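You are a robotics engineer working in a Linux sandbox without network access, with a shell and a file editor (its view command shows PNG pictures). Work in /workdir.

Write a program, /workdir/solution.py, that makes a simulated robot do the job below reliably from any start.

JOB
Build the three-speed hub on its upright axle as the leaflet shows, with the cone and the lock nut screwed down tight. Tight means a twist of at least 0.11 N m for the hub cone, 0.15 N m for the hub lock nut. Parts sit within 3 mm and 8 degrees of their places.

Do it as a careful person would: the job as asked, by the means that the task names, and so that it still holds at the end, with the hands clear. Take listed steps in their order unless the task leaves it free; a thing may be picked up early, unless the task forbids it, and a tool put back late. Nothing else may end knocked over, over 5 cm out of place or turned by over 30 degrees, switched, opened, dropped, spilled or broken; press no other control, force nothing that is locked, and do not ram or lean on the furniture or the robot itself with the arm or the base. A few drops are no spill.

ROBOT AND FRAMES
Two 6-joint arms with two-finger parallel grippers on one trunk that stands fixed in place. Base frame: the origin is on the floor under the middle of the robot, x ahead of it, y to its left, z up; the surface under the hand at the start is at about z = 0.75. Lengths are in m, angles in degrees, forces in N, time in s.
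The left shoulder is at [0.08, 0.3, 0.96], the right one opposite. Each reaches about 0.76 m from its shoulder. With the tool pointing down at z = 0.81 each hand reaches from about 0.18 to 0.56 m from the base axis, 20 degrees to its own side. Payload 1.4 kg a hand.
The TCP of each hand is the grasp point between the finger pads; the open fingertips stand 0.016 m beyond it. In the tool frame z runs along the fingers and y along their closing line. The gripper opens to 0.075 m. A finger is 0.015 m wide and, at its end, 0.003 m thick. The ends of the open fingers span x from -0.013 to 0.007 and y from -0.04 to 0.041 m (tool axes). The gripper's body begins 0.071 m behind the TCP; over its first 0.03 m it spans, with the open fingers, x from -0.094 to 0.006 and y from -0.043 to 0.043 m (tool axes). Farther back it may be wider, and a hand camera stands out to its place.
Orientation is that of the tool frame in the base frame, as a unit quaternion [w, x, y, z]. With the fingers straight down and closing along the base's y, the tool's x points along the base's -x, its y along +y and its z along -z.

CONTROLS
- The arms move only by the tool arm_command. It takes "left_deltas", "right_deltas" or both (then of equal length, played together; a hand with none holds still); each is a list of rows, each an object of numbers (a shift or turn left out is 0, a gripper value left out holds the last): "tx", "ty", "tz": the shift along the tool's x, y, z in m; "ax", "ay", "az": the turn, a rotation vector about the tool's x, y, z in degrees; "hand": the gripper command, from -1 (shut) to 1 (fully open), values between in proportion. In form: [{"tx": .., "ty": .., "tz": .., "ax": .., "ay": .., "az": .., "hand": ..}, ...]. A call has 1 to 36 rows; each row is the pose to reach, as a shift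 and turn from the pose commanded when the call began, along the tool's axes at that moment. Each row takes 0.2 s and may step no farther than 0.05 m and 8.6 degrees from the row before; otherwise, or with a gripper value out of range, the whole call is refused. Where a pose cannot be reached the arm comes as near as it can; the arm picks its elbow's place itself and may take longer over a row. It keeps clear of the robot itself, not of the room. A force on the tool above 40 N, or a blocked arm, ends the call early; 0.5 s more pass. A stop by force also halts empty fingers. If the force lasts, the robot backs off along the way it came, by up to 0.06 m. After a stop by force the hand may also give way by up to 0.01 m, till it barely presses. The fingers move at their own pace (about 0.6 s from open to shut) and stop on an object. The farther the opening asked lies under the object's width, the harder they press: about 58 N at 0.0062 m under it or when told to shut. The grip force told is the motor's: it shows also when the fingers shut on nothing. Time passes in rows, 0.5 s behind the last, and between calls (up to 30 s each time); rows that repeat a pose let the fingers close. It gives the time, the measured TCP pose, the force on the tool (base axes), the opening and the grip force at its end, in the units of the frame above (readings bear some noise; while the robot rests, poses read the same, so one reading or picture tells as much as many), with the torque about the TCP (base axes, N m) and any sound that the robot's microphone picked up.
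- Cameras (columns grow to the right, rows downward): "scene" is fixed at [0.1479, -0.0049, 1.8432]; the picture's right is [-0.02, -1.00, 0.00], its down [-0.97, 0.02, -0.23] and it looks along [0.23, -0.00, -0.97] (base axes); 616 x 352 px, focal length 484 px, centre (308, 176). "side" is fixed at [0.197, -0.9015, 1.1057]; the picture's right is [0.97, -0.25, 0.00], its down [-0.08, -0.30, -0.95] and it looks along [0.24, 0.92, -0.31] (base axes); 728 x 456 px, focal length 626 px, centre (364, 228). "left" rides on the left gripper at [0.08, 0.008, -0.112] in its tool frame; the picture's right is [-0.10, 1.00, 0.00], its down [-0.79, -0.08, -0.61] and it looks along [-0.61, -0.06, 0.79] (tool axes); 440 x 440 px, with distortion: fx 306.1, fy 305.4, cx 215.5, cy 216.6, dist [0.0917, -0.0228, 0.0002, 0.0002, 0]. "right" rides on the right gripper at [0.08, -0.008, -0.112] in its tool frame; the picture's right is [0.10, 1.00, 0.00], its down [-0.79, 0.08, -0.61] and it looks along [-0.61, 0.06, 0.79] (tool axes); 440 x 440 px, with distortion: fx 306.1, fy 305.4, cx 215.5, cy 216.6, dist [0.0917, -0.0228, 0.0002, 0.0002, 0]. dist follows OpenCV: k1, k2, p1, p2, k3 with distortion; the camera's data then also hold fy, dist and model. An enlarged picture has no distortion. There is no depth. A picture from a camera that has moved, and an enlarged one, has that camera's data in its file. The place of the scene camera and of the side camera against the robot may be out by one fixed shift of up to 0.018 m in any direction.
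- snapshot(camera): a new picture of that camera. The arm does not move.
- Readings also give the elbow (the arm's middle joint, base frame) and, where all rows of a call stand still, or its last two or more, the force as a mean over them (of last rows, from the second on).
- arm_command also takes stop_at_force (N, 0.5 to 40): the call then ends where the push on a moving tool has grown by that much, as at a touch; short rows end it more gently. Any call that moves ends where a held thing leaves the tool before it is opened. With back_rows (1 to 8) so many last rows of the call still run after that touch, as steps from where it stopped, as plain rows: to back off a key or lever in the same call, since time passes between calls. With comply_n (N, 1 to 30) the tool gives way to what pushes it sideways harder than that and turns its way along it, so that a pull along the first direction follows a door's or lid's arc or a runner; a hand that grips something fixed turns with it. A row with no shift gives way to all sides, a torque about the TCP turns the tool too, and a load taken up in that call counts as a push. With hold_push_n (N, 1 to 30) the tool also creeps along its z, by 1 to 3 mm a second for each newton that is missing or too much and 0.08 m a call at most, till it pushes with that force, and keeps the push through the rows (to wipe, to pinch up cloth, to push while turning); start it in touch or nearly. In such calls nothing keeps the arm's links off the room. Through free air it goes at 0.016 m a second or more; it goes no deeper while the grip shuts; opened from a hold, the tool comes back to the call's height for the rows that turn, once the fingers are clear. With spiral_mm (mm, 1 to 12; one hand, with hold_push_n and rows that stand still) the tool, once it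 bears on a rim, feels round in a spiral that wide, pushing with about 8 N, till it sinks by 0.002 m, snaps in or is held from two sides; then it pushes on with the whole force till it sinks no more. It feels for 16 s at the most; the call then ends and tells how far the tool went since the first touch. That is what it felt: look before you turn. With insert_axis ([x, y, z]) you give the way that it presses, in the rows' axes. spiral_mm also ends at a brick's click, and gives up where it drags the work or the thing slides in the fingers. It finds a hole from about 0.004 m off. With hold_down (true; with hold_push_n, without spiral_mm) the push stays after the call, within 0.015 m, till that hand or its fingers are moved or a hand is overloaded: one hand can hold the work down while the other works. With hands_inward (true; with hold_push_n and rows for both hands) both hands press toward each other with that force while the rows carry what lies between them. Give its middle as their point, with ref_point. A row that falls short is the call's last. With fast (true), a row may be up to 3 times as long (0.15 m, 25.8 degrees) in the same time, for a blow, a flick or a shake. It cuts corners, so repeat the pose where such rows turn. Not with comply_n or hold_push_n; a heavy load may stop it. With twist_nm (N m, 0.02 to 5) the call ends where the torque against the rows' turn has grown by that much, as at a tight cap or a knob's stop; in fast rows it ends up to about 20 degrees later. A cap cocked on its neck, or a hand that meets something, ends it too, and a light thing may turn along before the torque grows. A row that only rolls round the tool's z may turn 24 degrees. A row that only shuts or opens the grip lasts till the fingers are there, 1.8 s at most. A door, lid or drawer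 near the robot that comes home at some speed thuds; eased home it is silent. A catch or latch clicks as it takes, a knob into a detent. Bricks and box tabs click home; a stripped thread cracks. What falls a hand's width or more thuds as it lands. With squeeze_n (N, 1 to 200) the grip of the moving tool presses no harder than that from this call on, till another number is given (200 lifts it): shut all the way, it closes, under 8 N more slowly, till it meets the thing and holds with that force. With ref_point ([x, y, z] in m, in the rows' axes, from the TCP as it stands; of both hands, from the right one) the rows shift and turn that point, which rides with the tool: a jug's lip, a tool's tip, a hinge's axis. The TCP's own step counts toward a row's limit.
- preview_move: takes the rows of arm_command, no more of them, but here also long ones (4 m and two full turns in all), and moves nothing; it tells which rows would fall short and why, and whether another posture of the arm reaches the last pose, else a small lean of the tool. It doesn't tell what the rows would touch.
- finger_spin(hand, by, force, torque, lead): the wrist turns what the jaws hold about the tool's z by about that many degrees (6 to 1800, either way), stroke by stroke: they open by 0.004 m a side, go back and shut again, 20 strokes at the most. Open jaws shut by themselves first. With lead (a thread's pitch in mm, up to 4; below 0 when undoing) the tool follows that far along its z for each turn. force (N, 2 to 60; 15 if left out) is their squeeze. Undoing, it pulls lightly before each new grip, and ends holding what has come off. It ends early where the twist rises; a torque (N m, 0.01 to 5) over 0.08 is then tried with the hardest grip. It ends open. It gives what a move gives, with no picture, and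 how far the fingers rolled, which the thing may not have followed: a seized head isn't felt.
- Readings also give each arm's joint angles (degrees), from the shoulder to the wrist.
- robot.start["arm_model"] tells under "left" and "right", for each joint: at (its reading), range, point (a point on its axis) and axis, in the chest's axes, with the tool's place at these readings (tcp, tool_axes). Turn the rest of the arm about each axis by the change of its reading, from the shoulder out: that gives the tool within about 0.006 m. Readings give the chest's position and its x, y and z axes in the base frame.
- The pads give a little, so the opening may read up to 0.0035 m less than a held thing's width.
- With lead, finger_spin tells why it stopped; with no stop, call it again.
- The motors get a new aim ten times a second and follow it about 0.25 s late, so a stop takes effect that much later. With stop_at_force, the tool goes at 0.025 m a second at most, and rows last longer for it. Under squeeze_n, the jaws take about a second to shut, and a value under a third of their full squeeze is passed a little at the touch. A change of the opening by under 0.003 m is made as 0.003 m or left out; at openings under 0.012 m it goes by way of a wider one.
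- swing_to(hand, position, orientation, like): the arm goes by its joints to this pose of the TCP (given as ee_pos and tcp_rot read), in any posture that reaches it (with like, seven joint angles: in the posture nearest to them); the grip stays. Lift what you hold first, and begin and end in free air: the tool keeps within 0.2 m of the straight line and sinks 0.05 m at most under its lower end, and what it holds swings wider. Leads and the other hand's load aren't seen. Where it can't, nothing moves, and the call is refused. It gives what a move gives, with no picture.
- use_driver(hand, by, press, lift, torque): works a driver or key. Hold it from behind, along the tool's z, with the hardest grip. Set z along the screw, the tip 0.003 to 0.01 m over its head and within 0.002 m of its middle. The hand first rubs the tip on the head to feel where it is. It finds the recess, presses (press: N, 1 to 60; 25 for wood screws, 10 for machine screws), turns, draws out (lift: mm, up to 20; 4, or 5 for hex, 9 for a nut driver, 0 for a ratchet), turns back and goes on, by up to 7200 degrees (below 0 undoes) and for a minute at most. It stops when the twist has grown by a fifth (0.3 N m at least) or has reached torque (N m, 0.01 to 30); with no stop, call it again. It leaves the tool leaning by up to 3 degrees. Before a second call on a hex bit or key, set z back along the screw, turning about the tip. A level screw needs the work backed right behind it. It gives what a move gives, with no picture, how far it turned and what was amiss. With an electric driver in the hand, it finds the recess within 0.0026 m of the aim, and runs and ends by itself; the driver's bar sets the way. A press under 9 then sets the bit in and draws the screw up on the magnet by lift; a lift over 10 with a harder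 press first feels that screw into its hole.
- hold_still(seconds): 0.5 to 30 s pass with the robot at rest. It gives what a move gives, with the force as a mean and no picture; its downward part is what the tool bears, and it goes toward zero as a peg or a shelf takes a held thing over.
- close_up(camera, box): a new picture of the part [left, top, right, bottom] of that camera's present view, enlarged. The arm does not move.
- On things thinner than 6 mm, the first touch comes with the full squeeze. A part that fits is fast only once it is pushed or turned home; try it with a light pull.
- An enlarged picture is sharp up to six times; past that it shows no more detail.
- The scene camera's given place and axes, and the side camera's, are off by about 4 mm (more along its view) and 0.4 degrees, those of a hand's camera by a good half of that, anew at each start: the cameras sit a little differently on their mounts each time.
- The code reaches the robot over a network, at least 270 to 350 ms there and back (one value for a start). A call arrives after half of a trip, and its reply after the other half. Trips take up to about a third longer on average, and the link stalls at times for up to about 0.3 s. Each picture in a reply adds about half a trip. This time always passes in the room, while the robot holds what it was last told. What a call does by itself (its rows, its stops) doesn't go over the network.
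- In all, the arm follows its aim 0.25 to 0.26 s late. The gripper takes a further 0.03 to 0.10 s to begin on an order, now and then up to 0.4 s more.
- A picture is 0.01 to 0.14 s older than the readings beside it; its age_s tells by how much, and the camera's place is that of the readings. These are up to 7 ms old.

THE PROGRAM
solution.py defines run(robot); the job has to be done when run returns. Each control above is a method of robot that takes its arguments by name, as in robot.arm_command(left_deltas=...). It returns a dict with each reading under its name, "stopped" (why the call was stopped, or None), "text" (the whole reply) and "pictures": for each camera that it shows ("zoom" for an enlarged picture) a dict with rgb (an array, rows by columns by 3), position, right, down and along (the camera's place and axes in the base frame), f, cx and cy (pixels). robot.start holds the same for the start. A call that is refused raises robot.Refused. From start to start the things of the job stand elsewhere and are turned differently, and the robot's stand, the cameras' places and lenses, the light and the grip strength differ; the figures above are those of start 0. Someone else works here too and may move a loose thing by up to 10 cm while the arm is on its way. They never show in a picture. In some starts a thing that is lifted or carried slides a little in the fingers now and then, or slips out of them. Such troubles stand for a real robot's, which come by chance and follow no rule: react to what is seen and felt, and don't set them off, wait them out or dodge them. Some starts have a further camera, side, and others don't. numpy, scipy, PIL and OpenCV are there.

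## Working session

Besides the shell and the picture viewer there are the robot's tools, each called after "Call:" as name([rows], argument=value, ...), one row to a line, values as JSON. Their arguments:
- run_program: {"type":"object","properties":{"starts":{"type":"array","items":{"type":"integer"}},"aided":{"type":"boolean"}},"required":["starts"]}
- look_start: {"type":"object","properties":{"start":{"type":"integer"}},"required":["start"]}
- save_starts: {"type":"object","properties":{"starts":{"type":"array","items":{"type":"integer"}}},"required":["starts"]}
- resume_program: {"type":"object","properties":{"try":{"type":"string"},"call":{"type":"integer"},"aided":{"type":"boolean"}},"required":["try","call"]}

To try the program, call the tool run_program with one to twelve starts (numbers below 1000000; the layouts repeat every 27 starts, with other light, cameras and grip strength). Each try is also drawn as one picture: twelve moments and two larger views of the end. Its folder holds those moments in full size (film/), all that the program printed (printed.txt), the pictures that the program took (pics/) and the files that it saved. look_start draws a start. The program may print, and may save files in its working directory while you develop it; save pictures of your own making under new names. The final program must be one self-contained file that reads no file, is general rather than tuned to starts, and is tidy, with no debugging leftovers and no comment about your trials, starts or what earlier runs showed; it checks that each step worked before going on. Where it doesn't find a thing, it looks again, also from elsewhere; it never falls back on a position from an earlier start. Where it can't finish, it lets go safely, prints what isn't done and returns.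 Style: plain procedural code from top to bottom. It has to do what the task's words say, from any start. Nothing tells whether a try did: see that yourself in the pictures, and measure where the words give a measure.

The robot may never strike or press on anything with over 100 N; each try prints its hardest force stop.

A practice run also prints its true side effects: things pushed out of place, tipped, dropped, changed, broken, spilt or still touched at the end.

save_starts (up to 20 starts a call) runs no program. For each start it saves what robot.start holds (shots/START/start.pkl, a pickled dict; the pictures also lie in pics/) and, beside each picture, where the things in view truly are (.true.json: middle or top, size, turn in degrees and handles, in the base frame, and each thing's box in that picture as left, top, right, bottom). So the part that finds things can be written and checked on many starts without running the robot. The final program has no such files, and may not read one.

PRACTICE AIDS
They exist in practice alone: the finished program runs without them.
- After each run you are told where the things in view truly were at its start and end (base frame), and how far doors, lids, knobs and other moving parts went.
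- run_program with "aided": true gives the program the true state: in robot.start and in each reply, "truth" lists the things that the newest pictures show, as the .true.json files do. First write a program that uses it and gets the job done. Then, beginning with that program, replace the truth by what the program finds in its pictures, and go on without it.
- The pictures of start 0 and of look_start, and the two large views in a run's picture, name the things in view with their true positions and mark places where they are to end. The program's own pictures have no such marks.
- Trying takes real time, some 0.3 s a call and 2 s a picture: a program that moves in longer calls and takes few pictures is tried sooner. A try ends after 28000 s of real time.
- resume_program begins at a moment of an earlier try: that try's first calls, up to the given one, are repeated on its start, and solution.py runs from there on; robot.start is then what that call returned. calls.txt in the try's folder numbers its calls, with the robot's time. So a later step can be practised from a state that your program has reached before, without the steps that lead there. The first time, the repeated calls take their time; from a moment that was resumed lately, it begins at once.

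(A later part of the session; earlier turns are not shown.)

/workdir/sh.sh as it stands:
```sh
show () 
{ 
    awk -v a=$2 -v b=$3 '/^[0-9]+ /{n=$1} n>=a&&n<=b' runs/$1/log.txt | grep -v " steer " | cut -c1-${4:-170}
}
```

```bash
cd /workdir; . ./sh.sh; show 061_start507 880 945 200 | grep -v identify | head -40; echo; awk '/^[0-9]+ /{n=$1} n>=114&&n<=156' runs/061_start510/log.txt | grep -v preview | cut -c1-190 | head -36
```

```text
880 1305 look right hub shell 0.73 [-0.11 0.13 -0.18 -0.07 -0.25 -0.]
881 1308 width 36.5 51.5
884 1310 hand right hub shell 0.74 [0.37 -0.27 -4.35 1.04 -4.18 0.]
884 1310 adrift right False [-13.89 -3.27 -22.37 -1.13 3.96 -0.16]
887 1319 hand right hub shell 0.72 [5.1 3.78 -2.79 2.77 -3.74 0.]
889 1319 measure [-0.1 -0.1 -0.1 -0.1 0.1 0. 0.3 -0. -0.6 -0.5 -0.5 -0.3] [0.7 0. 0.63 0.61]
889 1319 line up [4.83 5.09 -13.38 -0.49 1.16 -0.]
892 1323 measure [0. -0. 0. -0. -0. -0. -0.4 0.4 -0.7 -0.4 -0.7 -0.] [0.71 0. 0.61 0.68]
892 1323 line up [0.07 -0.29 3.01 0.21 0.36 0.]
894 1326 lower 155.9 [0.6 -0.7 157.1 -8.4] [0.6 -0.2 153.5 0.4]
895 1329 lower 116 [-1.6 -1.6 115.1 -1.6]
897 1329 measure [0.1 -0. 0. 0. -0. 0. -1.9 1.8 -1.1 -0.3 -0.6 -0.1 0.3 0.3 0.1 -0. -0.1 1.3] [0.71 0. 0. 0.67 0. 0.66]
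897 1329 line up [2.8 0.42 -2.47 0.82 -0.16 -0.]
900 1333 measure [0.2 0.1 -0. 0.1 -0.1 -0. -1.9 1.8 -0.1 -0.4 -0.5 -0.2 0.3 0.2 0.1 -0.1 0. -3.8] [0.72 0. 0. 0.67 0. 0.71]
900 1333 line up [0.7 -0.15 -2.27 -0.16 0.12 -0.]
903 1336 measure [0. 0. -0. 0. -0. -0. -1.8 1.7 -0.1 -0.3 -0.6 -0. 0.3 0.3 0. -0.1 0. 4.5] [0.71 0. 0. 0.69 0. 0.69]
903 1336 line up [-0.24 -0.51 -0.52 -0.17 0.36 -0.]
907 1342 lower 104 [0.7 0.1 110.8 2.] [-0. -1.5 105.5 -0.7] [-0. -1.1 104.8 -2.7] [0.2 -0.6 102.5 -1.4]
909 1342 measure [0.1 0. -0. 0. -0.1 0. -1.9 2.1 0. -0.4 -0.4 -0.1 0.3 0.1 0. 0. 0. -3.3] [0.71 0. 0. 0.69 0. 0.63]
909 1342 line up [-0.34 -0.63 -7.4 -0.15 0.32 -0.]
   [call 910 arm_command] stopped=stopped in row 6 (right hand): the held thing left the tool; the commanded pose is now the measured one ['stopped in row 6 (right hand): the held thing left the tool;
Trouble: the hub shell slipped out of the fingers.
910 1346 adrift right True [0. 0. 0. 0. 0. 0.]
918 1361 anchor right stand 0.71 [-0.95 0.55 -0.69 -0.07 -0.06 0.06]
921 1366 anchor left stand 0.66 [-0.2 -1.67 -0.64 -0.07 -0.01 -0.18]
922 1366 hub hub shell [-0.07 -0.54 41.8 0.68 1.36] [-0.34 0.14 -0.24] [0.13 0.18]
923 1366 hub hub shell [-0.09 0.29 45.85 0.26 1.37] [0.28 -0.52 -0.14] [0.14 0.14]
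924 1366 hub hub shell [0.02 0.01 44.58 0.71 1.37] [-0.01 -0.03 -0.03] [0.21 0.21]
925 1366 hub hub shell [-0.11 -0.39 85.08 1.23 1.37] [0.11 0.39 0.04] [0.21 0.]
928 1374 scan right [348. -10. 1001.] 24 [180. -380. 885. 590.] [array([768., 71., 750.])] 1872
934 1386 scan left [311. 156. 999.] 24 [180. -380. 885. 590.] [array([768., 71., 750.])] 465
937 1395 scan left [340. 224. 1000.] 24 [180. -380. 885. 590.] [array([768., 71., 750.])] 6
941 1408 scan left [282. 240. 1000.] 0 [180. -380. 885. 590.] [array([768., 71., 750.])] 19591
945 1414 scan right [282. -241. 999.] 0 [180. -380. 885. 590.] [array([768., 71., 750.])] 10927

115 171 scan right [208. -385. 1000.] 0 [170. -660. 895. 530.] [array([802., 76., 750.])] 652
116 171 identify gear ring 0.61 | lock nut 0.06 |
116 171 FOUND gear ring [483.43 -287.72] 0.0 0.61
116 171 identify 
116 171 MISSING [] 18 STAND [492.39 48.49]
CHECKPOINT 0 call 116 t 171.4
116 171 RESCUE blue pawl left 0 180 4.0 5.4
121 186 look left blue pawl 0.86 [1.5 -5.06 0.03 -0.12 0.03 -0.63]
123 190 steer [1.6 -6.9 -5.9] [-2.8 0.9 -1.1] [4. -1.3 6.2 -0.3 -0.5 -0.5]
126 193 steer [0.5 0.1 -3.6] [-0.9 0.2 -1.5] [-0.1 0.7 -1.] [-0.1 0.7 -1. 0.1 0.3 -0.3]
127 193 look left blue pawl 0.35 [2.34 -1.17 -0.53 -0.12 -0.61 -9.98]
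130 198 steer [1.2 -0. -1.5] [4.9 0.2 -2.4] [6.4 -2.2 -2.2] [6.8 -2.2 -1.8 0.4 0.6 0.2]
134 203 steer [2.9 -0.8 -4.5] [8.1 -3.1 -1.1] [6.9 -2.5 -1.1] [6.3 -2. -1.3] [6.3 -2. -1.3 -0.2 -0.5 0.2]
135 203 look left blue pawl 0.19 [2.99 -0.82 0.19 -0. -0.03 2.02]
Trouble: the blue pawl is not where it lay.
135 203 adrift left False [-18.62 6.06 12.32 -1.3 -1.33 -0.08]
138 208 adrift left False [5.93 4.32 -6.23 0.72 -0.79 0.64]
144 219 scan left [397. 210. 1000.] 24 [170. -660. 895. 530.] [array([802., 76., 750.])] 1591
146 222 scan left [515. 179. 1003.] 24 [170. -660. 895. 530.] [array([802., 76., 750.])] 112
147 222 identify tipped blue pawl 0.83 | tipped blue pawl 0.83 |
148 222 identify tipped blue pawl 0.84 | tipped blue pawl 0.83 |
148 222 FOUND tipped blue pawl [531.85 68.11] -11.6 0.84
148 222 identify 
Trouble: the tipped blue pawl lies where no hand can stand it up.
152 234 scan left [394. 211. 1000.] 24 [170. -660. 895. 530.] [array([802., 76., 750.])] 1600
154 236 scan left [515. 179. 1003.] 25 [170. -660. 895. 530.] [array([802., 76., 750.])] 117
155 236 identify tipped blue pawl 0.86 | tipped blue pawl 0.84 |
156 236 identify tipped blue pawl 0.86 | tipped blue pawl 0.85 |
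156 236 FOUND tipped blue pawl [532.51 67.42] -11.87 0.86
156 236 identify 
Trouble: the tipped blue pawl lies where no hand can stand it up.
```

```bash
cd /workdir; python3 - <<'E'
import cv2,numpy as np,glob
a=cv2.imread('runs/061_start507/film.png'); b=cv2.imread('runs/061_start510/film.png')
cv2.imwrite('m2.png',np.vstack([a[600:,:],b[600:,:]]))
E
ls runs/061_start507/n09[0-3]*.jpg | xargs -n1 basename | tr '\n' ' '; ls runs/061_start510/n01[1-4]*.jpg | xargs -n1 basename | tr '\n' ' '
```

```text
n0900_measure.jpg n0903_measure.jpg n0909_measure.jpg n0918_anchor.jpg n0921_anchor.jpg n0922_hub.jpg n0923_hub.jpg n0924_hub.jpg n0925_hub.jpg n0928_scan.jpg n0929_identify273.jpg n0934_scan.jpg n0935_identify276.jpg n0937_scan.jpg n0938_identify279.jpg n0939_identify280.jpg n0113_scan.jpg n0115_scan.jpg n0116_identify63.jpg n0116_identify64.jpg n0121_look.jpg n0127_look.jpg n0135_look.jpg n0144_scan.jpg n0146_scan.jpg n0147_identify73.jpg n0148_identify74.jpg n0148_identify75.jpg 
```

View /workdir/m2.png

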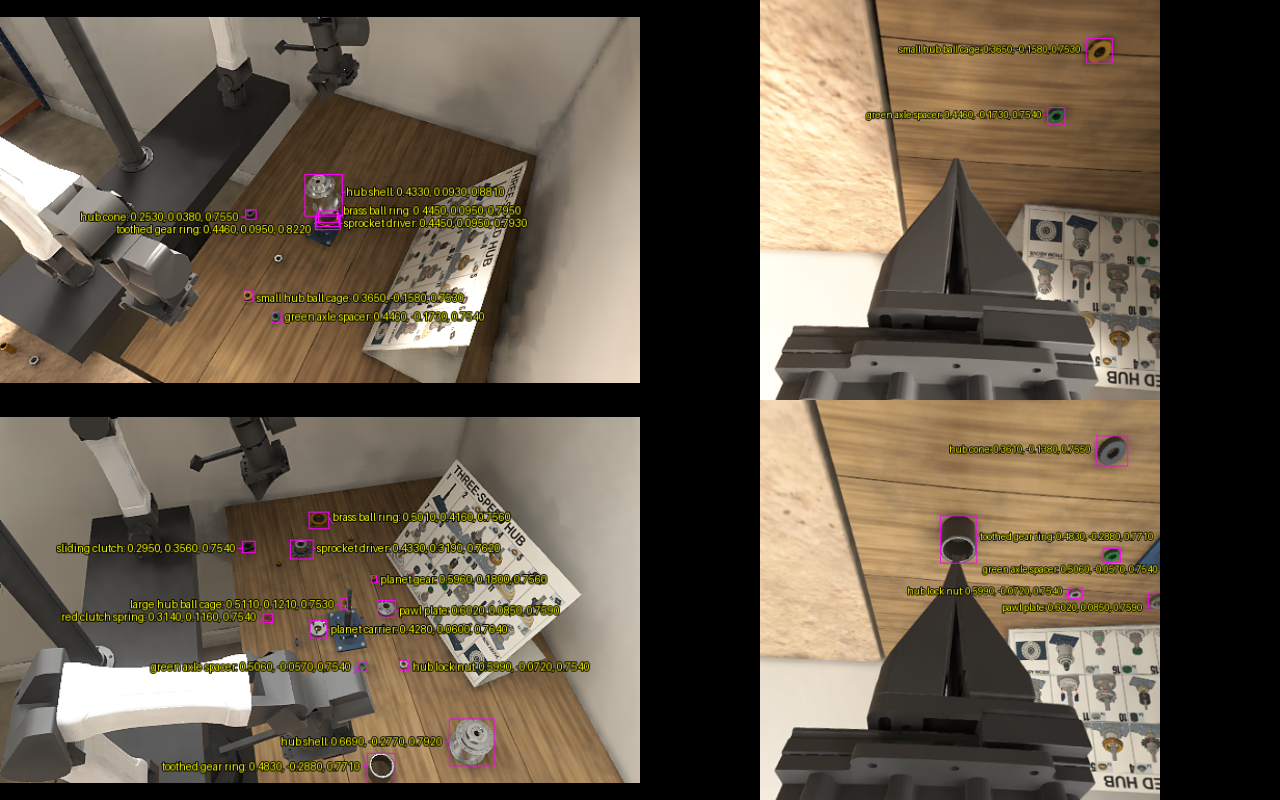

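```bash
cd /workdir; ls; wc -l src/*.py; ls -d 06* tries/06* 2>/dev/null | head -30
```

```text
chk.py
dev.py
e1.py
e2.py
e3.py
e4.py
e5.py
e6.py
ed.py
fin.py
final.py
lay.py
lg.sh
lib0.py
log.txt
m.png
m2.png
mk.sh
mont.py
p1.py
p2.py
pics
runs
sh.sh
shapes0.py
shots
sm.sh
solution.py
src
src_025
src_027
src_030
src_032
src_034
src_040
src_041
src_045
src_052
src_053
src_060
st.py
start0
t1.py
t10.py
t11.py
t12.py
t13.py
t14.py
t15.py
t16.py
t17.py
t18.py
t19.py
t2.py
t20.py
t21.py
t22.py
t23.py
t24.py
t25.py
t26.py
t27.py
t28.py
t29.py
t3.py
t30.py
t31.py
t32.py
t33.py
t34.py
t35.py
t36.py
t37.py
t4.py
t40.py
t41.py
t42.py
t43.py
t44.py
t45.py
t5.py
t50.py
t51.py
t52.py
t53.py
t54.py
t55.py
t56.py
t57.py
t58.py
t59.py
t6.py
t60.py
t61.py
t62.py
t63.py
t64.py
t65.py
t66.py
t67.py
t68.py
t69.py
t7.py
t70.py
t71.py
t72.py
t73.py
t74.py
t75.py
t76.py
t77.py
t78.py
t79.py
t8.py
t80.py
t81.py
t82.py
t83.py
t84.py
t85.py
t86.py
t87.py
t88.py
t89.py
t9.py
t90.py
t91.py
tidy1.py
tmp
x1.py
x10.py
x11.py
x12.py
x13.py
x14.py
x15.py
x16.py
x2.py
x3.py
x4.py
x5.py
x6.py
x7.py
x8.py
x9.py
zdev.py
   223 src/a_geom.py
   114 src/b_parts.py
   211 src/c_vision.py
   239 src/d_arm.py
   132 src/e_room.py
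   105 src/f_survey.py
   316 src/g_search.py
   347 src/h_plan.py
   614 src/i_handle.py
   280 src/k_main.py
  2581 total
```

```bash
cd /workdir; cat src/k_main.py
```

```text
# ---------------------------------------------------------------- the steps of the job

def seat_held_part(job, arm, gates):
    """Lowers the held part onto the hub and lets it go there."""
    part = arm.held
    bring_home(job, arm, gates)
    let_go(arm)
    part.fitted = True
    if part.kind.name not in TWISTS:
        part.pose = raised(part.pose, -above_seat(part))


def fit_part(job, part, way):
    """Takes a part from the table to its seat."""
    kind, arm, watcher = part.kind, way.arm, other_arm(job, way.arm)
    note("WAY", kind.name, arm.side, way.pitch, way.grip, way.gap, way.yaw, way.cost)
    base, seat, yaw = free_pins(job, kind)[0], None, way.yaw
    if base is not None:
        watch(job, watcher)
        look_at_hub(job, watcher, base, 0, 10)
        turn = base_turn(job, kind, yaw, way.grip)[0]
        if abs(turn) > 12 and kind is PLATE:
            raise Trouble("the planet carrier has turned")
        if abs(turn) > 6 and kind is not PLATE:
            turn_on_axle(job, base, turn)
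        turn, seat = base_turn(job, kind, yaw, way.grip)
        yaw -= turn
    part.base, part.seat, part.way = base, seat, SimpleNamespace(arm=arm, pitch=way.pitch, low=yaw, high=yaw)
    take(job, part, way)
    short = pose(-12 * toward(yaw) * (kind in (PLANET, PAWL)))
    travel(job, arm, short @ over_seat(job, kind, yaw, way.grip, GATES[kind.name][0][0] + 12) @ inverse(arm.grip))
    watch(job, watcher)
    look_in_hand(job, arm)
    seat_held_part(job, arm, GATES[kind.name])


def rescue(job):
    """Moves a part away from the stand that the growing hub would shut in. Tells whether it has moved one."""
    stuck = [part for part in job.parts if not part.fitted and hemmed_in(job, part)]
    for part in stuck:
        if job.tried.count("rescue") < 4 and (pick := choose_rescue(job, part)):
            note("RESCUE", part.kind.name, pick.arm.side, pick.pitch, pick.grip, pick.gap, pick.lowest)
            job.tried.append("rescue")
            take(job, part, pick)
            set_aside(job, pick.arm)
            park(job, pick.arm)
            return True
    if stuck and "second look" not in job.tried:
        job.tried.append("second look")
        raise Lost(stuck[0], "lies too near the stand")
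    return False


def fetch(job, kind):
    """Brings a part of this kind to the hub or, if no hand can do that well in one go, to a better place on the table."""
    if kind in missing(job) and not lying(job, kind) and job.tried.count("search") < 2:
        job.tried.append("search")
        search(job)
    if tipped := [part for part in job.parts if part.kind.proper]:
        return tilt_up(job, tipped[0]) if tipped[0].kind.proper is SHELL else stand_up(job, tipped[0])
    if rescue(job):
        return
    wanted = ORDER.count(kind) - len(fitted(job, kind))
    parts, berths = sorted(lying(job, kind), key=lambda part: -part.score)[:wanted], {}
    if not parts:
        raise Trouble(f"no {kind.name} is to be seen")
    if any(distance_to(TRUNK[0], part.pose[None, :3, 3]) < 90 for part in parts):
        for arm in job.arms:
            park(job, arm)
    for gap in (FINGER_GAP, 2.5, 1.5):
        ways = [(way, part) for part in parts if (way := choose_way(job, part, part.pose, berths, gap))]
        way, nearest = min(ways, key=lambda option: option[0].cost, default=(None, None))
        cost = np.inf if way is None else way.cost - 2 * job.tried.count("relay")
        for part in parts if cost > awkward(kind) else ():
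            if relay := choose_relay(job, part, berths, gap, cost - 2.5):
                note("RELAY", kind.name, relay.arm.side, relay.pitch, relay.grip, gap, relay.at[:2, 3], cost)
                job.tried += ["relay", relay.spot]
                take(job, part, relay)
                put_down(job, relay.arm, relay.at)
                return park(job, relay.arm)
        if way is not None:
            return fit_part(job, nearest, way)
    raise Lost(parts[0], "lies where no hand can take it")


def find_on_hub(job, part):
    """Measures with both cameras how high a part sits on its axle or pin. Tells whether it is there at all."""
    arms = sorted(job.arms, key=at_post)
    for arm in arms:
        watch(job, arm)
    if part.kind in (PLANET, PAWL):
        look_at_hub(job, arms[-1], part.base, 0, 25)
    if max(look_at_hub(job, arm, part, rise, twist) for arm, rise, twist in zip(arms[::-1], (9, 3), (25, 5))) > 0.5:
        return True
    half = (GATES[part.kind.name][0][0] + 2 - SEATS[part.kind.name]) / 2
    for arm in arms:
        part.pose = raised(part.pose, half - above_seat(part))
        if look_at_hub(job, arm, part, half + 1.5, 0 if part.kind.period < 60 else 15) > 0.5:
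            return True
    if part.kind is PAWL:
        part.pose = raised(part.pose, 1.5 - above_seat(part))
        return any(look_at_hub(job, arm, part, 1.5, 180) > 0.5 for arm in arms)
    return False


def askew(part):
    """Tells whether a pawl has swung out from between its stops."""
    return part.kind is PAWL and abs(wrap(heading(part.pose[:, 0]) - heading((part.base.pose @ part.seat)[:, 0]))) > 12


def reseat(job, part):
    """Takes hold of a part that hangs above its seat and brings it down. One that sits askew or keeps hanging is taken off."""
    kind = part.kind
    way = part.way if kind in (PLANET, PAWL) else choose_swing(job, part, 0)
    arm, yaws = way.arm, wrap(heading(part.pose[:, 0]) + np.array(kind.grips))
    yaw = yaws[np.abs(wrap(yaws - (way.low + way.high) / 2)).argmin()]
    straddle(job, way, part, yaw)
    grip_on_axle(arm, part, yaw, way.pitch, 200)
    arm.held, arm.grip, part.fitted = part, inverse(arm.bias @ tool_now(arm)) @ part.pose, False
    arm.hold = inverse(arm.grip)
    job.tried.append("reseat")
    if askew(part) or job.tried.count("reseat") % 3 == 0:
        raise Trouble(f"the {kind.name} has to come off again")
    watch(job, other_arm(job, arm))
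    seat_held_part(job, arm, [gate for gate in GATES[kind.name] if gate[0] < held_height(arm) + 3])


def secure(job, part):
    """Checks a part that has been put on the hub, and works it home if need be. Tells whether it is done."""
    if not find_on_hub(job, part):
        raise Lost(part, "is not on the hub")
    threaded = part.kind.name in TWISTS
    if threaded and above_seat(part) < 8:
        screw_down(job, part)
        if find_on_hub(job, part) and above_seat(part) < 1.2:
            return True
        raise Trouble(f"the {part.kind.name} is tight short of its seat")
    if above_seat(part) < 1.6 and not askew(part):
        return True
    note("HUNG", part.kind.name, above_seat(part))
    reseat(job, part)
    return False


def set_aside(job, arm):
    """Lifts the held part clear and sets it down on a free spot of the table."""
    part, hold = arm.held, arm.hold
    rise = AXLE_TIP + 10 if over_hub(job, held_pose(arm)) else 20
    if held_height(arm) < rise:
        ease(arm)
        move(arm, raised(arm.aim, rise - held_height(arm) + 8), step=8)
    for spot in free_spots(job, part):
        at = pose((*spot, TABLE), (0, 0, bearing(arm, spot) - yaw_of(hold))) @ pose((-part.kind.middle, 0, 0))
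        if best_grips(job, arm, part, at, pitch_of(hold), [round(yaw_of(hold)) % 360]):
            make_room(job, arm, raised(at, 25) @ hold)
            if plan_route(job, arm, arm.aim, raised(at, 25) @ hold):
                return put_down(job, arm, at)
    raise Trouble(f"there is no room to put the {part.kind.name} down")


def back_off(job, arm):
    """Moves the tool a little way up, outward or back, wherever that gives it more room."""
    solids, points = riding_solids(arm), obstacles(job, arm)
    for shift in ((0, 0, 30), (0, 50 * arm.outward, 10), (-40, 0, 10)):
        start = arm.aim
        gaps = [clearance(job, pose(np.multiply(shift, share)) @ start, solids, points) for share in np.linspace(0, 1, 6)]
        if reaches(arm, pose(shift) @ start, 1) and min(gaps) > min(gaps[0], 6) - 1.5:
            move(arm, pose(shift) @ start, step=8, settle=0)


def free_hand(job, arm):
    """Empties a hand without dropping anything, and parks it."""
    if arm.held:
        set_aside(job, arm)
    elif arm.opening == 0 and arm.width > 3:
        ease(arm)
        set_fingers(arm, arm.width + 2 * FINGER_GAP)
    if arm.aim[2, 3] < TABLE + AXLE_TIP + 20 and reaches(arm, raised(arm.aim, 25), 1):
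        move(arm, raised(arm.aim, 25), step=8, settle=0)
    park(job, arm)


def free_hands(job):
    """Frees both hands, the lower one first; one that is hemmed in backs off and waits for the other."""
    waiting = sorted(job.arms, key=lambda arm: arm.aim[2, 3])
    for _ in range(6):
        arm = waiting.pop(0)
        try:
            free_hand(job, arm)
        except Lost:
            raise
        except Trouble:
            back_off(job, arm)
            waiting.append(arm)
        if not waiting:
            return
    raise Trouble("the hands can't get clear")


def look_again(job, part):
    """Looks for a part that got lost: on the hub if it was lost over it, then on the table round there."""
    place = middle_of(part)
    if place[2] > TABLE + 25 and over_hub(job, part.pose, 100) and not part.kind.proper:
        part.pose, part.fitted = job.stand if part.base is None else part.base.pose @ part.seat, True
        part.pose = raised(part.pose, -above_seat(part))
        job.parts.append(part)
        if find_on_hub(job, part):
            return
        job.parts.pop()
    search(job, place)
    search(job)


def build(job, kind):
    """Does one step of the leaflet, setting right what goes wrong on the way. Tells whether it got done."""
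    before, job.tried = len(fitted(job, kind)), []
    lost, upset = None, False
    for _ in range(14):
        try:
            if upset:
                free_hands(job)
                upset = False
            if lost is not None:
                part, lost = lost, None
                look_again(job, part)
            if len(fitted(job, kind)) == before:
                fetch(job, kind)
            elif secure(job, part := next(part for part in fitted(job, kind) if not part.done)):
                part.done = True
                return True
        except Trouble as trouble:
            print(f"Trouble: {trouble}.")
            upset = True
            if isinstance(trouble, Lost):
                lost = trouble.part
                job.parts = [part for part in job.parts if part is not lost]
    return False


def survey(job):
    """Learns the arms' errors, and finds the stand, the table's edges, the leaflet and the parts."""
    calibrate(job)
    for arm in job.arms:
        arm.lookouts = lookouts(arm)
    search(job, mapping=True)
    for arm in job.arms:
        arm.post = find_post(job, arm)
    note("MISSING", [kind.name for kind in missing(job)], len(job.parts), "STAND", job.stand[:2, 3])


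def clear_hands(job):
    """Leaves both hands empty and parked. A part that can't be carried off is set down where it is."""
    for _ in range(3):
        try:
            return free_hands(job)
        except Exception as trouble:
            print(f"Trouble: {trouble}.")
        for arm in job.arms:
            if arm.held:
                with suppress(Trouble):
                    lower(arm, -3, 10)
                    let_go(arm)


def run(robot):
    cv2.setNumThreads(1)
    job = SimpleNamespace(arms=[make_arm(robot, side) for side in ("right", "left")], parts=[], stand=None, sightings=[],
                          tried=[], fixed_points=np.zeros((0, 3)), table=np.zeros((2, 2)), leaflet=(), walls=walls())
    steps = list(ORDER)
    try:
        survey(job)
        note("checkpoint", job, 0)
        while steps and build(job, steps[0]):
            steps.pop(0)
            note("checkpoint", job, len(ORDER) - len(steps))
    except Exception as trouble:
        note("Error", __import__("traceback").format_exc()[-1200:])
        print(f"Trouble: {trouble}.")
    clear_hands(job)
    print("Not done: " + ", ".join(kind.name for kind in steps) + "." if steps else "The hub is built and screwed tight.")
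```

```bash
cd /workdir; cat src/h_plan.py
```

```text
# ---------------------------------------------------------------- choosing how to hold a part

FINGER_GAP = 4.0
SWING_GAP = 7.5
OVER_BASE = 5.4  # the height at which the fingertips pass over the stand's base plate
FLAT_HEIGHT = TABLE + 43  # of a tool that holds the wall of the shell as it lies on its side
CROSSING = 150.0  # how far a hand may reach into the other's half
PITCHES = (0, 10, 20, 25, 30, 35, 40, 45, 50)
# The least and the best lean of the hand, where it takes more than usual to keep it off the axle.
LEANS = {LARGE_CAGE.name: (35, 45), DRIVER.name: (35, 45), BALL_RING.name: (50, 50), SPRING.name: (30, 43), CLUTCH.name: (30, 40),
         CARRIER.name: (25, 36), PLANET.name: (35, 40), GEAR_RING.name: (25, 32)}
TIP, SUN = (AXLE_TIP, 1.6), (SUN_TOP, 0.9)
# For each kind: the heights of its underside at which it has to be lined up, each with the millimetres allowed.
GATES = {LARGE_CAGE.name: (TIP, SUN), DRIVER.name: (TIP, SUN), BALL_RING.name: ((AXLE_TIP, 4), (54.4, 0.45)),
         SPRING.name: (TIP, SUN), CLUTCH.name: (TIP, SUN), CARRIER.name: (TIP, SUN), PLANET.name: ((99, 0.5),),
         GEAR_RING.name: ((AXLE_TIP, 4), (92, 0.7)), PLATE.name: (TIP, (99, 0.5)), PAWL.name: ((109, 0.5),),
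         SHELL.name: ((AXLE_TIP, 4), (109, 1.5), (92, 0.7)), SMALL_CAGE.name: ((AXLE_TIP, 0.7),),
         CONE.name: ((AXLE_TIP, 0.6),), SPACER.name: ((AXLE_TIP, 0.7),), NUT.name: ((AXLE_TIP, 0.6),)}
# For each kind: the height of its underside when it is home.
SEATS = {LARGE_CAGE.name: 28.3, DRIVER.name: 29.6, BALL_RING.name: 38.4, SPRING.name: 54.7, CLUTCH.name: 63.4, CARRIER.name: 72,
         PLANET.name: 79.7, GEAR_RING.name: 49.4, PLATE.name: 91.8, PAWL.name: 99.7, SHELL.name: 42.5, SMALL_CAGE.name: 121.7,
         CONE.name: 130, SPACER.name: 140.2, NUT.name: 148.2}
# Parts that fit closely round another part.
GUIDES = {BALL_RING.name: DRIVER, GEAR_RING.name: CARRIER, SHELL.name: GEAR_RING}
# The twists in N m at which screwing stops: well above tight, well below what harms the thread.
TWISTS = {CONE.name: 0.2, NUT.name: 0.26}
# Parts that go onto pins: the kind that carries the pins, and the seats in its frame.
PINNED = {PLANET.name: (CARRIER, PLANET_PINS), PAWL.name: (PLATE, [T @ spin(8) for T in PAWL_PINS]),
          PLATE.name: (CARRIER, [spin(angle) @ pose((0, 0, 20)) for angle in (0, 120, 240)])}


def fitted(job, kind):
    return [part for part in job.parts if part.kind is kind and part.fitted]


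def lying(job, kind):
    return [part for part in job.parts if part.kind is kind and not part.fitted]


def above_seat(part):
    return part.pose[2, 3] - TABLE - SEATS[part.kind.name]


def free_pins(job, kind):
    """The part whose pins take this kind, and the free seats on it."""
    if kind.name not in PINNED:
        return None, []
    base, seats = PINNED[kind.name]
    return fitted(job, base)[0], [seat for seat in seats if not any(part.seat is seat for part in fitted(job, kind))]


def width_of(kind, grip):
    return 8.0 if kind is PAWL and abs(wrap(grip, 180)) < 45 else kind.width


def hold_of(kind, grip, pitch, lowest=0.0):
    """The tool's pose in a part's frame: the pads' lowest corner at the foot of the band, the part amid the pads."""
    low, high = max(kind.band[0], lowest), kind.band[1]
    slope, rise = np.tan(np.radians(pitch)), 13 * np.sin(np.radians(pitch))
    level = min(5, (high - low) / 2 + 1) + min(0, rise)
    front = level / slope if level < rise else 13 * np.cos(np.radians(pitch)) + (level - rise) * np.tan(np.radians(30 - pitch))
    back = level / slope if level < 0 else -level * slope
    T = tool_pose((0, 0, 0), grip, pitch)
    foot = (kind.grasp, 0, low - min(0, rise)) + kind.aside * toward(grip + 90)
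    return pose(foot - toward(grip) * (front + back) / 2 - apply(T, (6, 0, 15))) @ T


def line_of_sight(arm):
    eye = arm.stated_mount[:3, 3]
    return convex(np.r_[box(*[(-3, 3)] * 3) + eye, box(*[(-5, 5)] * 3) + 0.3 * eye + (0, 0, 6)])


def failed_pick(arm, at, pitch):
    """What job.tried holds for each time that a hand failed to take a part from about there."""
    return arm.side, pitch, *np.round(at[:2, 3] / 30)


def best_grips(job, arm, part, at, pitch, grips, most=1, gap=FINGER_GAP, lowest=0.0):
    """The grips by which the arm can take a part that lies at a pose, the most natural first, with their costs.

    The fingers come down with that gap to the part, no lower than lowest, and need about as much room on their outside.
    """
    if arm.outward * at[1, 3] < -CROSSING or job.tried.count(failed_pick(arm, at, pitch)) >= 2:
        return []
    points = obstacles(job, arm, part, parking_pose(other_arm(job, arm)))
    points = points[(np.linalg.norm(points[:, :2] - at[:2, 3], axis=1) < 230) & (points[:, 2] > TABLE + lowest - 0.3)]
    turns = {grip: abs(wrap(heading(at[:, 0]) + grip - bearing(arm, at[:3, 3]))) for grip in grips}
    found, sight = [], line_of_sight(arm)
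    for grip in sorted((grip for grip in grips if turns[grip] < 115), key=turns.get):
        if len(found) >= most and turns[grip] / 40 > sorted(found)[most - 1][0]:
            break
        T = at @ hold_of(part.kind, grip, pitch, lowest)
        solids = gripper_solids(width_of(part.kind, grip) + 2 * gap) + ((WRIST_MOTOR,) if pitch < -5 else ())
        room = clearance(job, T, (sight,), points, floor=False) + 2
        for height in (0, 15, 40, 80):
            room = min(room, clearance(job, raised(T, height), solids, points, floor=False)) if room > gap - 1.5 else room
        near_trunk = min(distance_to(TRUNK[0], apply(T, solid.corners)).min() for solid in solids) < 25
        if room > gap - 1.5 and reaches(arm, T) and reaches(arm, raised(T, 45)) and not (near_trunk and meets_body(arm, T)):
            found.append((turns[grip] / 40 + max(0, 10 - room) / 3 + stretch(arm, T) / 9, grip))
    return sorted(found)[:most]


def over_seat(job, kind, yaw, grip, height):
    """A part's pose at a height over its seat, when the hand holds it by grip and heads along yaw. Pins are on the near side."""
    T = spin(yaw - grip)
    if kind is PAWL:
        T = T @ inverse(PINNED[kind.name][1][0])
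        T = pose(-T[:3, 3]) @ spin(yaw - grip)
    if kind is PLANET:
        T = pose(-np.hypot(*PLANET_PINS[0][:2, 3]) * toward(yaw)) @ T
    return pose((*job.stand[:2, 3], TABLE + height - T[2, 3])) @ T


def base_turn(job, kind, yaw, grip):
    """The least turn of the pins' bearer that brings a free seat under a part brought along yaw, and that seat."""
    base, seats = free_pins(job, kind)
    T = inverse(job.stand) @ over_seat(job, kind, yaw, grip, 0)
    places = [inverse(job.stand) @ base.pose @ seat for seat in seats]
    pointer = 3 if kind is PLANET else 0
    turns = [wrap(heading(T[:, pointer]) - heading(place[:, pointer])) for place in places]
    best = int(np.argmin(np.abs(turns)))
    return turns[best], seats[best]


def turning_cost(job, kind, yaw, grip):
    """The cost of turning the pins' bearer for a part. For the plate it can't be turned: the gear ring covers it by then."""
    turn = abs(base_turn(job, kind, yaw, grip)[0]) if kind.name in PINNED else 0
    return 0 if turn <= 6 else np.inf if kind is PLATE else 1.5 + turn / 120


def over_hub(job, T, within=45):
    return np.linalg.norm(T[:2, 3] - job.stand[:2, 3]) < within


def off_hub(job, points):
    return points[np.linalg.norm(points[:, :2] - job.stand[:2, 3], axis=1) > 40]


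def best_berths(job, arm, kind, pitch):
    """The headings along which the arm can bring a part to its seat, the best watched first, with their costs."""
    watcher, gates = other_arm(job, arm), GATES[kind.name]
    points, solids = off_hub(job, obstacles(job, arm, None, watcher.post)), gripper_solids(kind.width + 2 * FINGER_GAP)
    heights = gates[0][0] + 14, max(gates[-1][0] - 5, SEATS[kind.name])
    natural, found = bearing(arm, job.stand[:3, 3]), []
    for yaw in natural + np.arange(-50, 51, 10):
        poses = [over_seat(job, kind, yaw, 90, height) @ hold_of(kind, 90, pitch) for height in heights]
        if all(reaches(arm, T) for T in poses) and min(clearance(job, T, solids, points) for T in poses) > 3:
            crossing = abs(yaw - yaw_of(watcher.post))
            found.append((abs(crossing - 55) / 20 + abs(yaw - natural) / 40 + stretch(arm, poses[0]) / 7, yaw))
    return sorted(found)


def choose_way(job, part, at, berths, gap=FINGER_GAP):
    """The cheapest way to take a part from a pose straight to its seat, or None."""
    kind, ways = part.kind, []
    lowest, liked = LEANS.get(kind.name, (20, 30))
    for arm in job.arms:
        for pitch in sorted((pitch for pitch in PITCHES if pitch >= lowest), key=lambda pitch: abs(pitch - liked)):
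            if (arm.side, pitch) not in berths:
                berths[arm.side, pitch] = best_berths(job, arm, kind, pitch)
            least = abs(pitch - liked) / 8 + extent(arm, at[:3, 3]) / 400 + 0.7 * job.tried.count((arm.side, pitch))
            if not berths[arm.side, pitch] or any(way.cost < least + berths[arm.side, pitch][0][0] for way in ways):
                continue
            grips = [90] if kind is PAWL else kind.grips
            ends = {grip: min((cost + turning_cost(job, kind, yaw, grip), yaw) for cost, yaw in berths[arm.side, pitch])
                    for grip in grips}
            grips = [grip for grip in grips if ends[grip][0] < np.inf]
            for cost, grip in best_grips(job, arm, part, at, pitch, grips, 6 if kind is PLATE else 1, gap):
                ways.append(SimpleNamespace(cost=least + cost + ends[grip][0], arm=arm, pitch=pitch, grip=grip, gap=gap,
                                            lowest=0.0, yaw=ends[grip][1]))
    return min(ways, key=lambda way: way.cost, default=None)


def awkward(kind):
    """The cost above which a part is rather moved to a better place first."""
    return 8 if kind.name in PINNED else 6


def free_spots(job, part, width=240, most=10):
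    """Places on the table to put a part down between two grips, the roomiest and nearest to the robot's middle first."""
    points = obstacles(job, job.arms[0], part, pose((0, 0, 3000)))[:, :2]
    spots = [np.array([x, y]) for x in range(300, 481, 20) for y in job.stand[1, 3] + np.arange(-width, width + 1, 20)]
    rooms = [np.linalg.norm(points - spot, axis=1).min() - part.kind.radius for spot in spots]
    costs = [np.hypot(spot[0] - 380, spot[1]) / 5 - min(room, 70) for spot, room in zip(spots, rooms)]
    chosen = []
    for k in np.argsort(costs, kind="stable"):
        if rooms[k] > 25 and tuple(spots[k]) not in job.tried and all(np.linalg.norm(spots[k] - other) > 55 for other in chosen):
            chosen.append(spots[k])
    return chosen[:most]


def picks(job, part, gap, lowest=0.0):
    """The ways in which a hand can take a part from the table, wherever it is to go."""
    most = 2 if part.kind is PAWL else 1
    for pitch, arm in product(PITCHES + (-10, -20, -25, -30), job.arms):
        least = abs(pitch) / 10 if lowest else abs(pitch - 20) / 15
        least += extent(arm, part.pose[:3, 3]) / 400 + 2 * job.tried.count((arm.side, pitch))
        for cost, grip in best_grips(job, arm, part, part.pose, pitch, part.kind.grips, most, gap, lowest):
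            yield SimpleNamespace(cost=least + cost, arm=arm, pitch=pitch, grip=grip, gap=gap, lowest=lowest)


def choose_relay(job, part, berths, gap, limit):
    """A way to put a part down where it can be taken anew for its seat at a cost under the limit, or None."""
    kind, best = part.kind, None
    options = sorted(picks(job, part, gap), key=lambda pick: pick.cost)[:8]
    for spot in free_spots(job, part):
        rated = set()
        for pick in options:
            for turn in (0, 30, -30, 60, -60, 90, -90):
                yaw = round((bearing(pick.arm, spot) + turn - pick.grip) / 15) * 15
                at, key = pose((*spot, TABLE), (0, 0, yaw)) @ pose((-kind.middle, 0, 0)), yaw % 360 if kind is PAWL else 0
                if key not in rated and best_grips(job, pick.arm, part, at, pick.pitch, [pick.grip]):
                    rated.add(key)
                    way = choose_way(job, part, at, berths, FINGER_GAP + 1.5)
                    if way and way.cost < limit:
                        best, limit = SimpleNamespace(**vars(pick), at=at, spot=tuple(spot)), way.cost
                        if limit < awkward(kind) - 2:
                            return best
    return best


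def hemmed_in(job, part):
    """Tells whether a part lies so near the stand that the hub, as it will be when the part is due, keeps the fingers from it."""
    due = ORDER.index(part.kind)
    hub = [SimpleNamespace(kind=kind, pose=raised(job.stand, SEATS[kind.name])) for kind in ORDER[:due]]
    then = SimpleNamespace(**{**vars(job), "parts": hub + [other for other in job.parts if ORDER.index(other.kind) >= due]})
    return over_hub(job, part.pose, 130) and not any(picks(then, part, 2.5))


def choose_rescue(job, part):
    """The best way to take a part away from the stand, if need be with a finger over its base plate; or None."""
    styles = ((0, FINGER_GAP, 0), (1, 2.5, 0), (2, FINGER_GAP, OVER_BASE),
              (2.5, 2.5, OVER_BASE), (3, 1.5, 0), (5, 1.5, OVER_BASE))
    options = [(pick.cost + cost, pick) for cost, gap, lowest in styles for pick in picks(job, part, gap, lowest)]
    return min(options, key=lambda option: option[0])[1] if options else None


def lean_after(kind, hold, pitch):
    """How far from upright a tipped part will be that is taken by a hold and brought to another pitch of the hand."""
    lean = lean_of(tool_pose((0, 0, 0), 0, pitch) @ inverse(hold) @ kind.shape[0]["frame"])
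    return min(lean, 180 - lean) if kind.proper in REVERSIBLE else lean


def turnover_spot(job, part, way):
    """The tool's pose for setting a part down at the pitch way.end, with room to roll it on; or None."""
    arm, solids = way.arm, (*gripper_solids(part.kind.width + 2 * FINGER_GAP), WRIST_MOTOR)
    points, roll = obstacles(job, arm, part, parking_pose(other_arm(job, arm))), 30 * way.roll
    for spot, turn in product(free_spots(job, part, 380, 40), (0, 30, -30, 60, -60, 90, -90)):
        at = tool_pose((*spot, TABLE + 15), bearing(arm, spot) + turn, way.end)
        poses = [pose(ahead * toward(yaw_of(at)) + up * UP) @ at for ahead, up in ((0, 0), (roll, 0), (0, 60))]
        if arm.outward * spot[1] > -CROSSING and all(clearance(job, T, solids, points, floor=False) > 6 for T in poses):
            if all(reaches(arm, T) for T in poses):
                return at
    return None


def choose_turnover(job, part):
    """How to take a tipped part, to what pitch to bring the hand, which way to roll the part then if at all, and where."""
    kind, ways = part.kind, []
    for gap, arm, pitch in product((FINGER_GAP, 2), job.arms, (-35, -30, -20, -10, 0, 30, 40, 50)):
        for cost, grip in best_grips(job, arm, part, part.pose, pitch, kind.grips, 2, gap):
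            hold = hold_of(kind, grip, pitch)
            for end in (50, 40, -20, -30, -35):
                lean = lean_after(kind, hold, end)
                if lean < lean_after(kind, hold, pitch) - 55:
                    ways.append(SimpleNamespace(cost=cost + max(lean, 15) / 8 - gap + job.tried.count((arm.side, pitch)), arm=arm,
                                                pitch=pitch, grip=grip, gap=gap, lowest=0.0, end=end,
                                                roll=np.sign(pitch - end) * (lean > 35)))
    for way in sorted(ways, key=lambda way: way.cost)[:20]:
        way.at = turnover_spot(job, part, way)
        if way.at is not None:
            return way
    raise Lost(part, "lies where no hand can stand it up")


def tilts(job, part):
    """The ways to take the tipped shell and pitch the hand till it can be brought to its next rest, or only to move it.

    A finger in its bore has little room to lean toward the bore's middle, so there the hand has to end up over the shell.
    """
    kind = part.kind
    for gap, arm, pitch in product((FINGER_GAP, 2), job.arms, range(-20, 51, 10)):
        for cost, grip in best_grips(job, arm, part, part.pose, pitch, kind.grips, 2, gap):
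            hold = hold_of(kind, grip, pitch)
            lowest = min(apply(part.pose @ hold, solid.corners)[:, 2].min() for solid in gripper_solids(WIDEST))
            if lowest < TABLE + 15 or kind.aside and lean_after(kind, hold, 15) < 143:
                continue
            for end in range(-30, pitch + 1 if kind.aside else 71, 10):
                miss = abs(lean_after(kind, hold, end) - kind.rest)
                if miss < 32 or end == pitch:
                    extra = max(miss, 10) / 8 + abs(end - pitch) / 30 - gap + job.tried.count((arm.side, pitch))
                    yield SimpleNamespace(cost=cost + extra, arm=arm, pitch=pitch, grip=grip, gap=gap, lowest=0.0, end=end)


def can_go_on(job, part, at):
    """Tells whether the tipped shell, let go at a pose, comes upright or to a rest from which it can be tilted."""
    kind, frame = part.kind, at @ part.kind.shape[0]["frame"]
    if lean_of(frame) < 45:
        return True
    if lean_of(at) > 5:
        kind, at = SHELL_ON_SIDE, pose((*apply(frame, 35 * UP)[:2], TABLE), (0, 0, heading(frame[:, 2])))
    then = SimpleNamespace(**{**vars(job), "parts": [other for other in job.parts if other is not part]})
    return any(way.gap > 2 and way.end != way.pitch for way in tilts(then, SimpleNamespace(kind=kind, pose=at)))


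def choose_tilting(job, part):
    """The best way to tilt the shell, or else to place it better for that, with the tool's pose for setting it down."""
    kind, spots = part.kind, free_spots(job, part, 380, 40)
    ways = sorted(tilts(job, part), key=lambda way: way.cost)
    for way in [way for way in ways if way.end != way.pitch][:12] + [way for way in ways if way.end == way.pitch][:4]:
        arm, grip = way.arm, inverse(hold_of(kind, way.grip, way.pitch))
        solids, points = (*gripper_solids(WIDEST), WRIST_MOTOR), obstacles(job, arm, part, parking_pose(other_arm(job, arm)))
        way.flatten = kind.aside and way.end != way.pitch
        for turn, spot in product((0, 30, -30, 60, -60, 90, -90), spots):
            at = tool_pose((0, 0, 0), bearing(arm, spot) + turn, way.end)
            load = apply(at @ grip, kind.studs)
            way.at = pose((*spot - (load.min(0) + load.max(0))[:2] / 2, TABLE - load[:, 2].min())) @ at
            poses = raised(way.at, FLAT_HEIGHT - way.at[2, 3] if way.flatten else 0), raised(way.at, 60)
            if arm.outward * spot[1] > -CROSSING and all(clearance(job, T, solids, points) > 15 for T in poses):
                if all(reaches(arm, T) for T in poses) and can_go_on(job, part, way.at @ grip):
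                    return way
    raise Lost(part, "lies where no hand can stand it up")


def swing_range(job, arm, part, pitch):
    """The widest run of headings along which the arm can hold a part that sits on the axle, with the other arm parked."""
    points, solids = obstacles(job, arm, part, parking_pose(other_arm(job, arm))), gripper_solids(part.kind.width + 2 * SWING_GAP)
    points = np.r_[off_hub(job, points), apply(job.stand, studs(AXLE[-1:]))]
    natural, ends = bearing(arm, part.pose[:3, 3]), []
    for sense in (-1, 1):
        angle = 0
        while abs(angle) <= 75:
            T = pose(part.pose[:3, 3]) @ hold_of(part.kind, natural + angle, pitch)
            if not reaches(arm, T, 5) or stretch(arm, T) > 17 or clearance(job, T, solids, points) < 4:
                break
            angle += 5 * sense
        ends.append(natural + angle - 5 * sense)
    return ends


def choose_swing(job, part, least=30):
    """The arm, the pitch and the headings for turning a part on the axle."""
    options = [(arm, pitch, *swing_range(job, arm, part, pitch)) for arm in job.arms for pitch in (25, 30, 35, 40, 45)]
    arm, pitch, low, high = max(options, key=lambda option: min(option[3] - option[2], 130) - option[1] / 2)
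    if high - low < least:
        raise Trouble(f"no arm can turn the {part.kind.name}")
    return SimpleNamespace(arm=arm, pitch=pitch, low=low, high=high)
```

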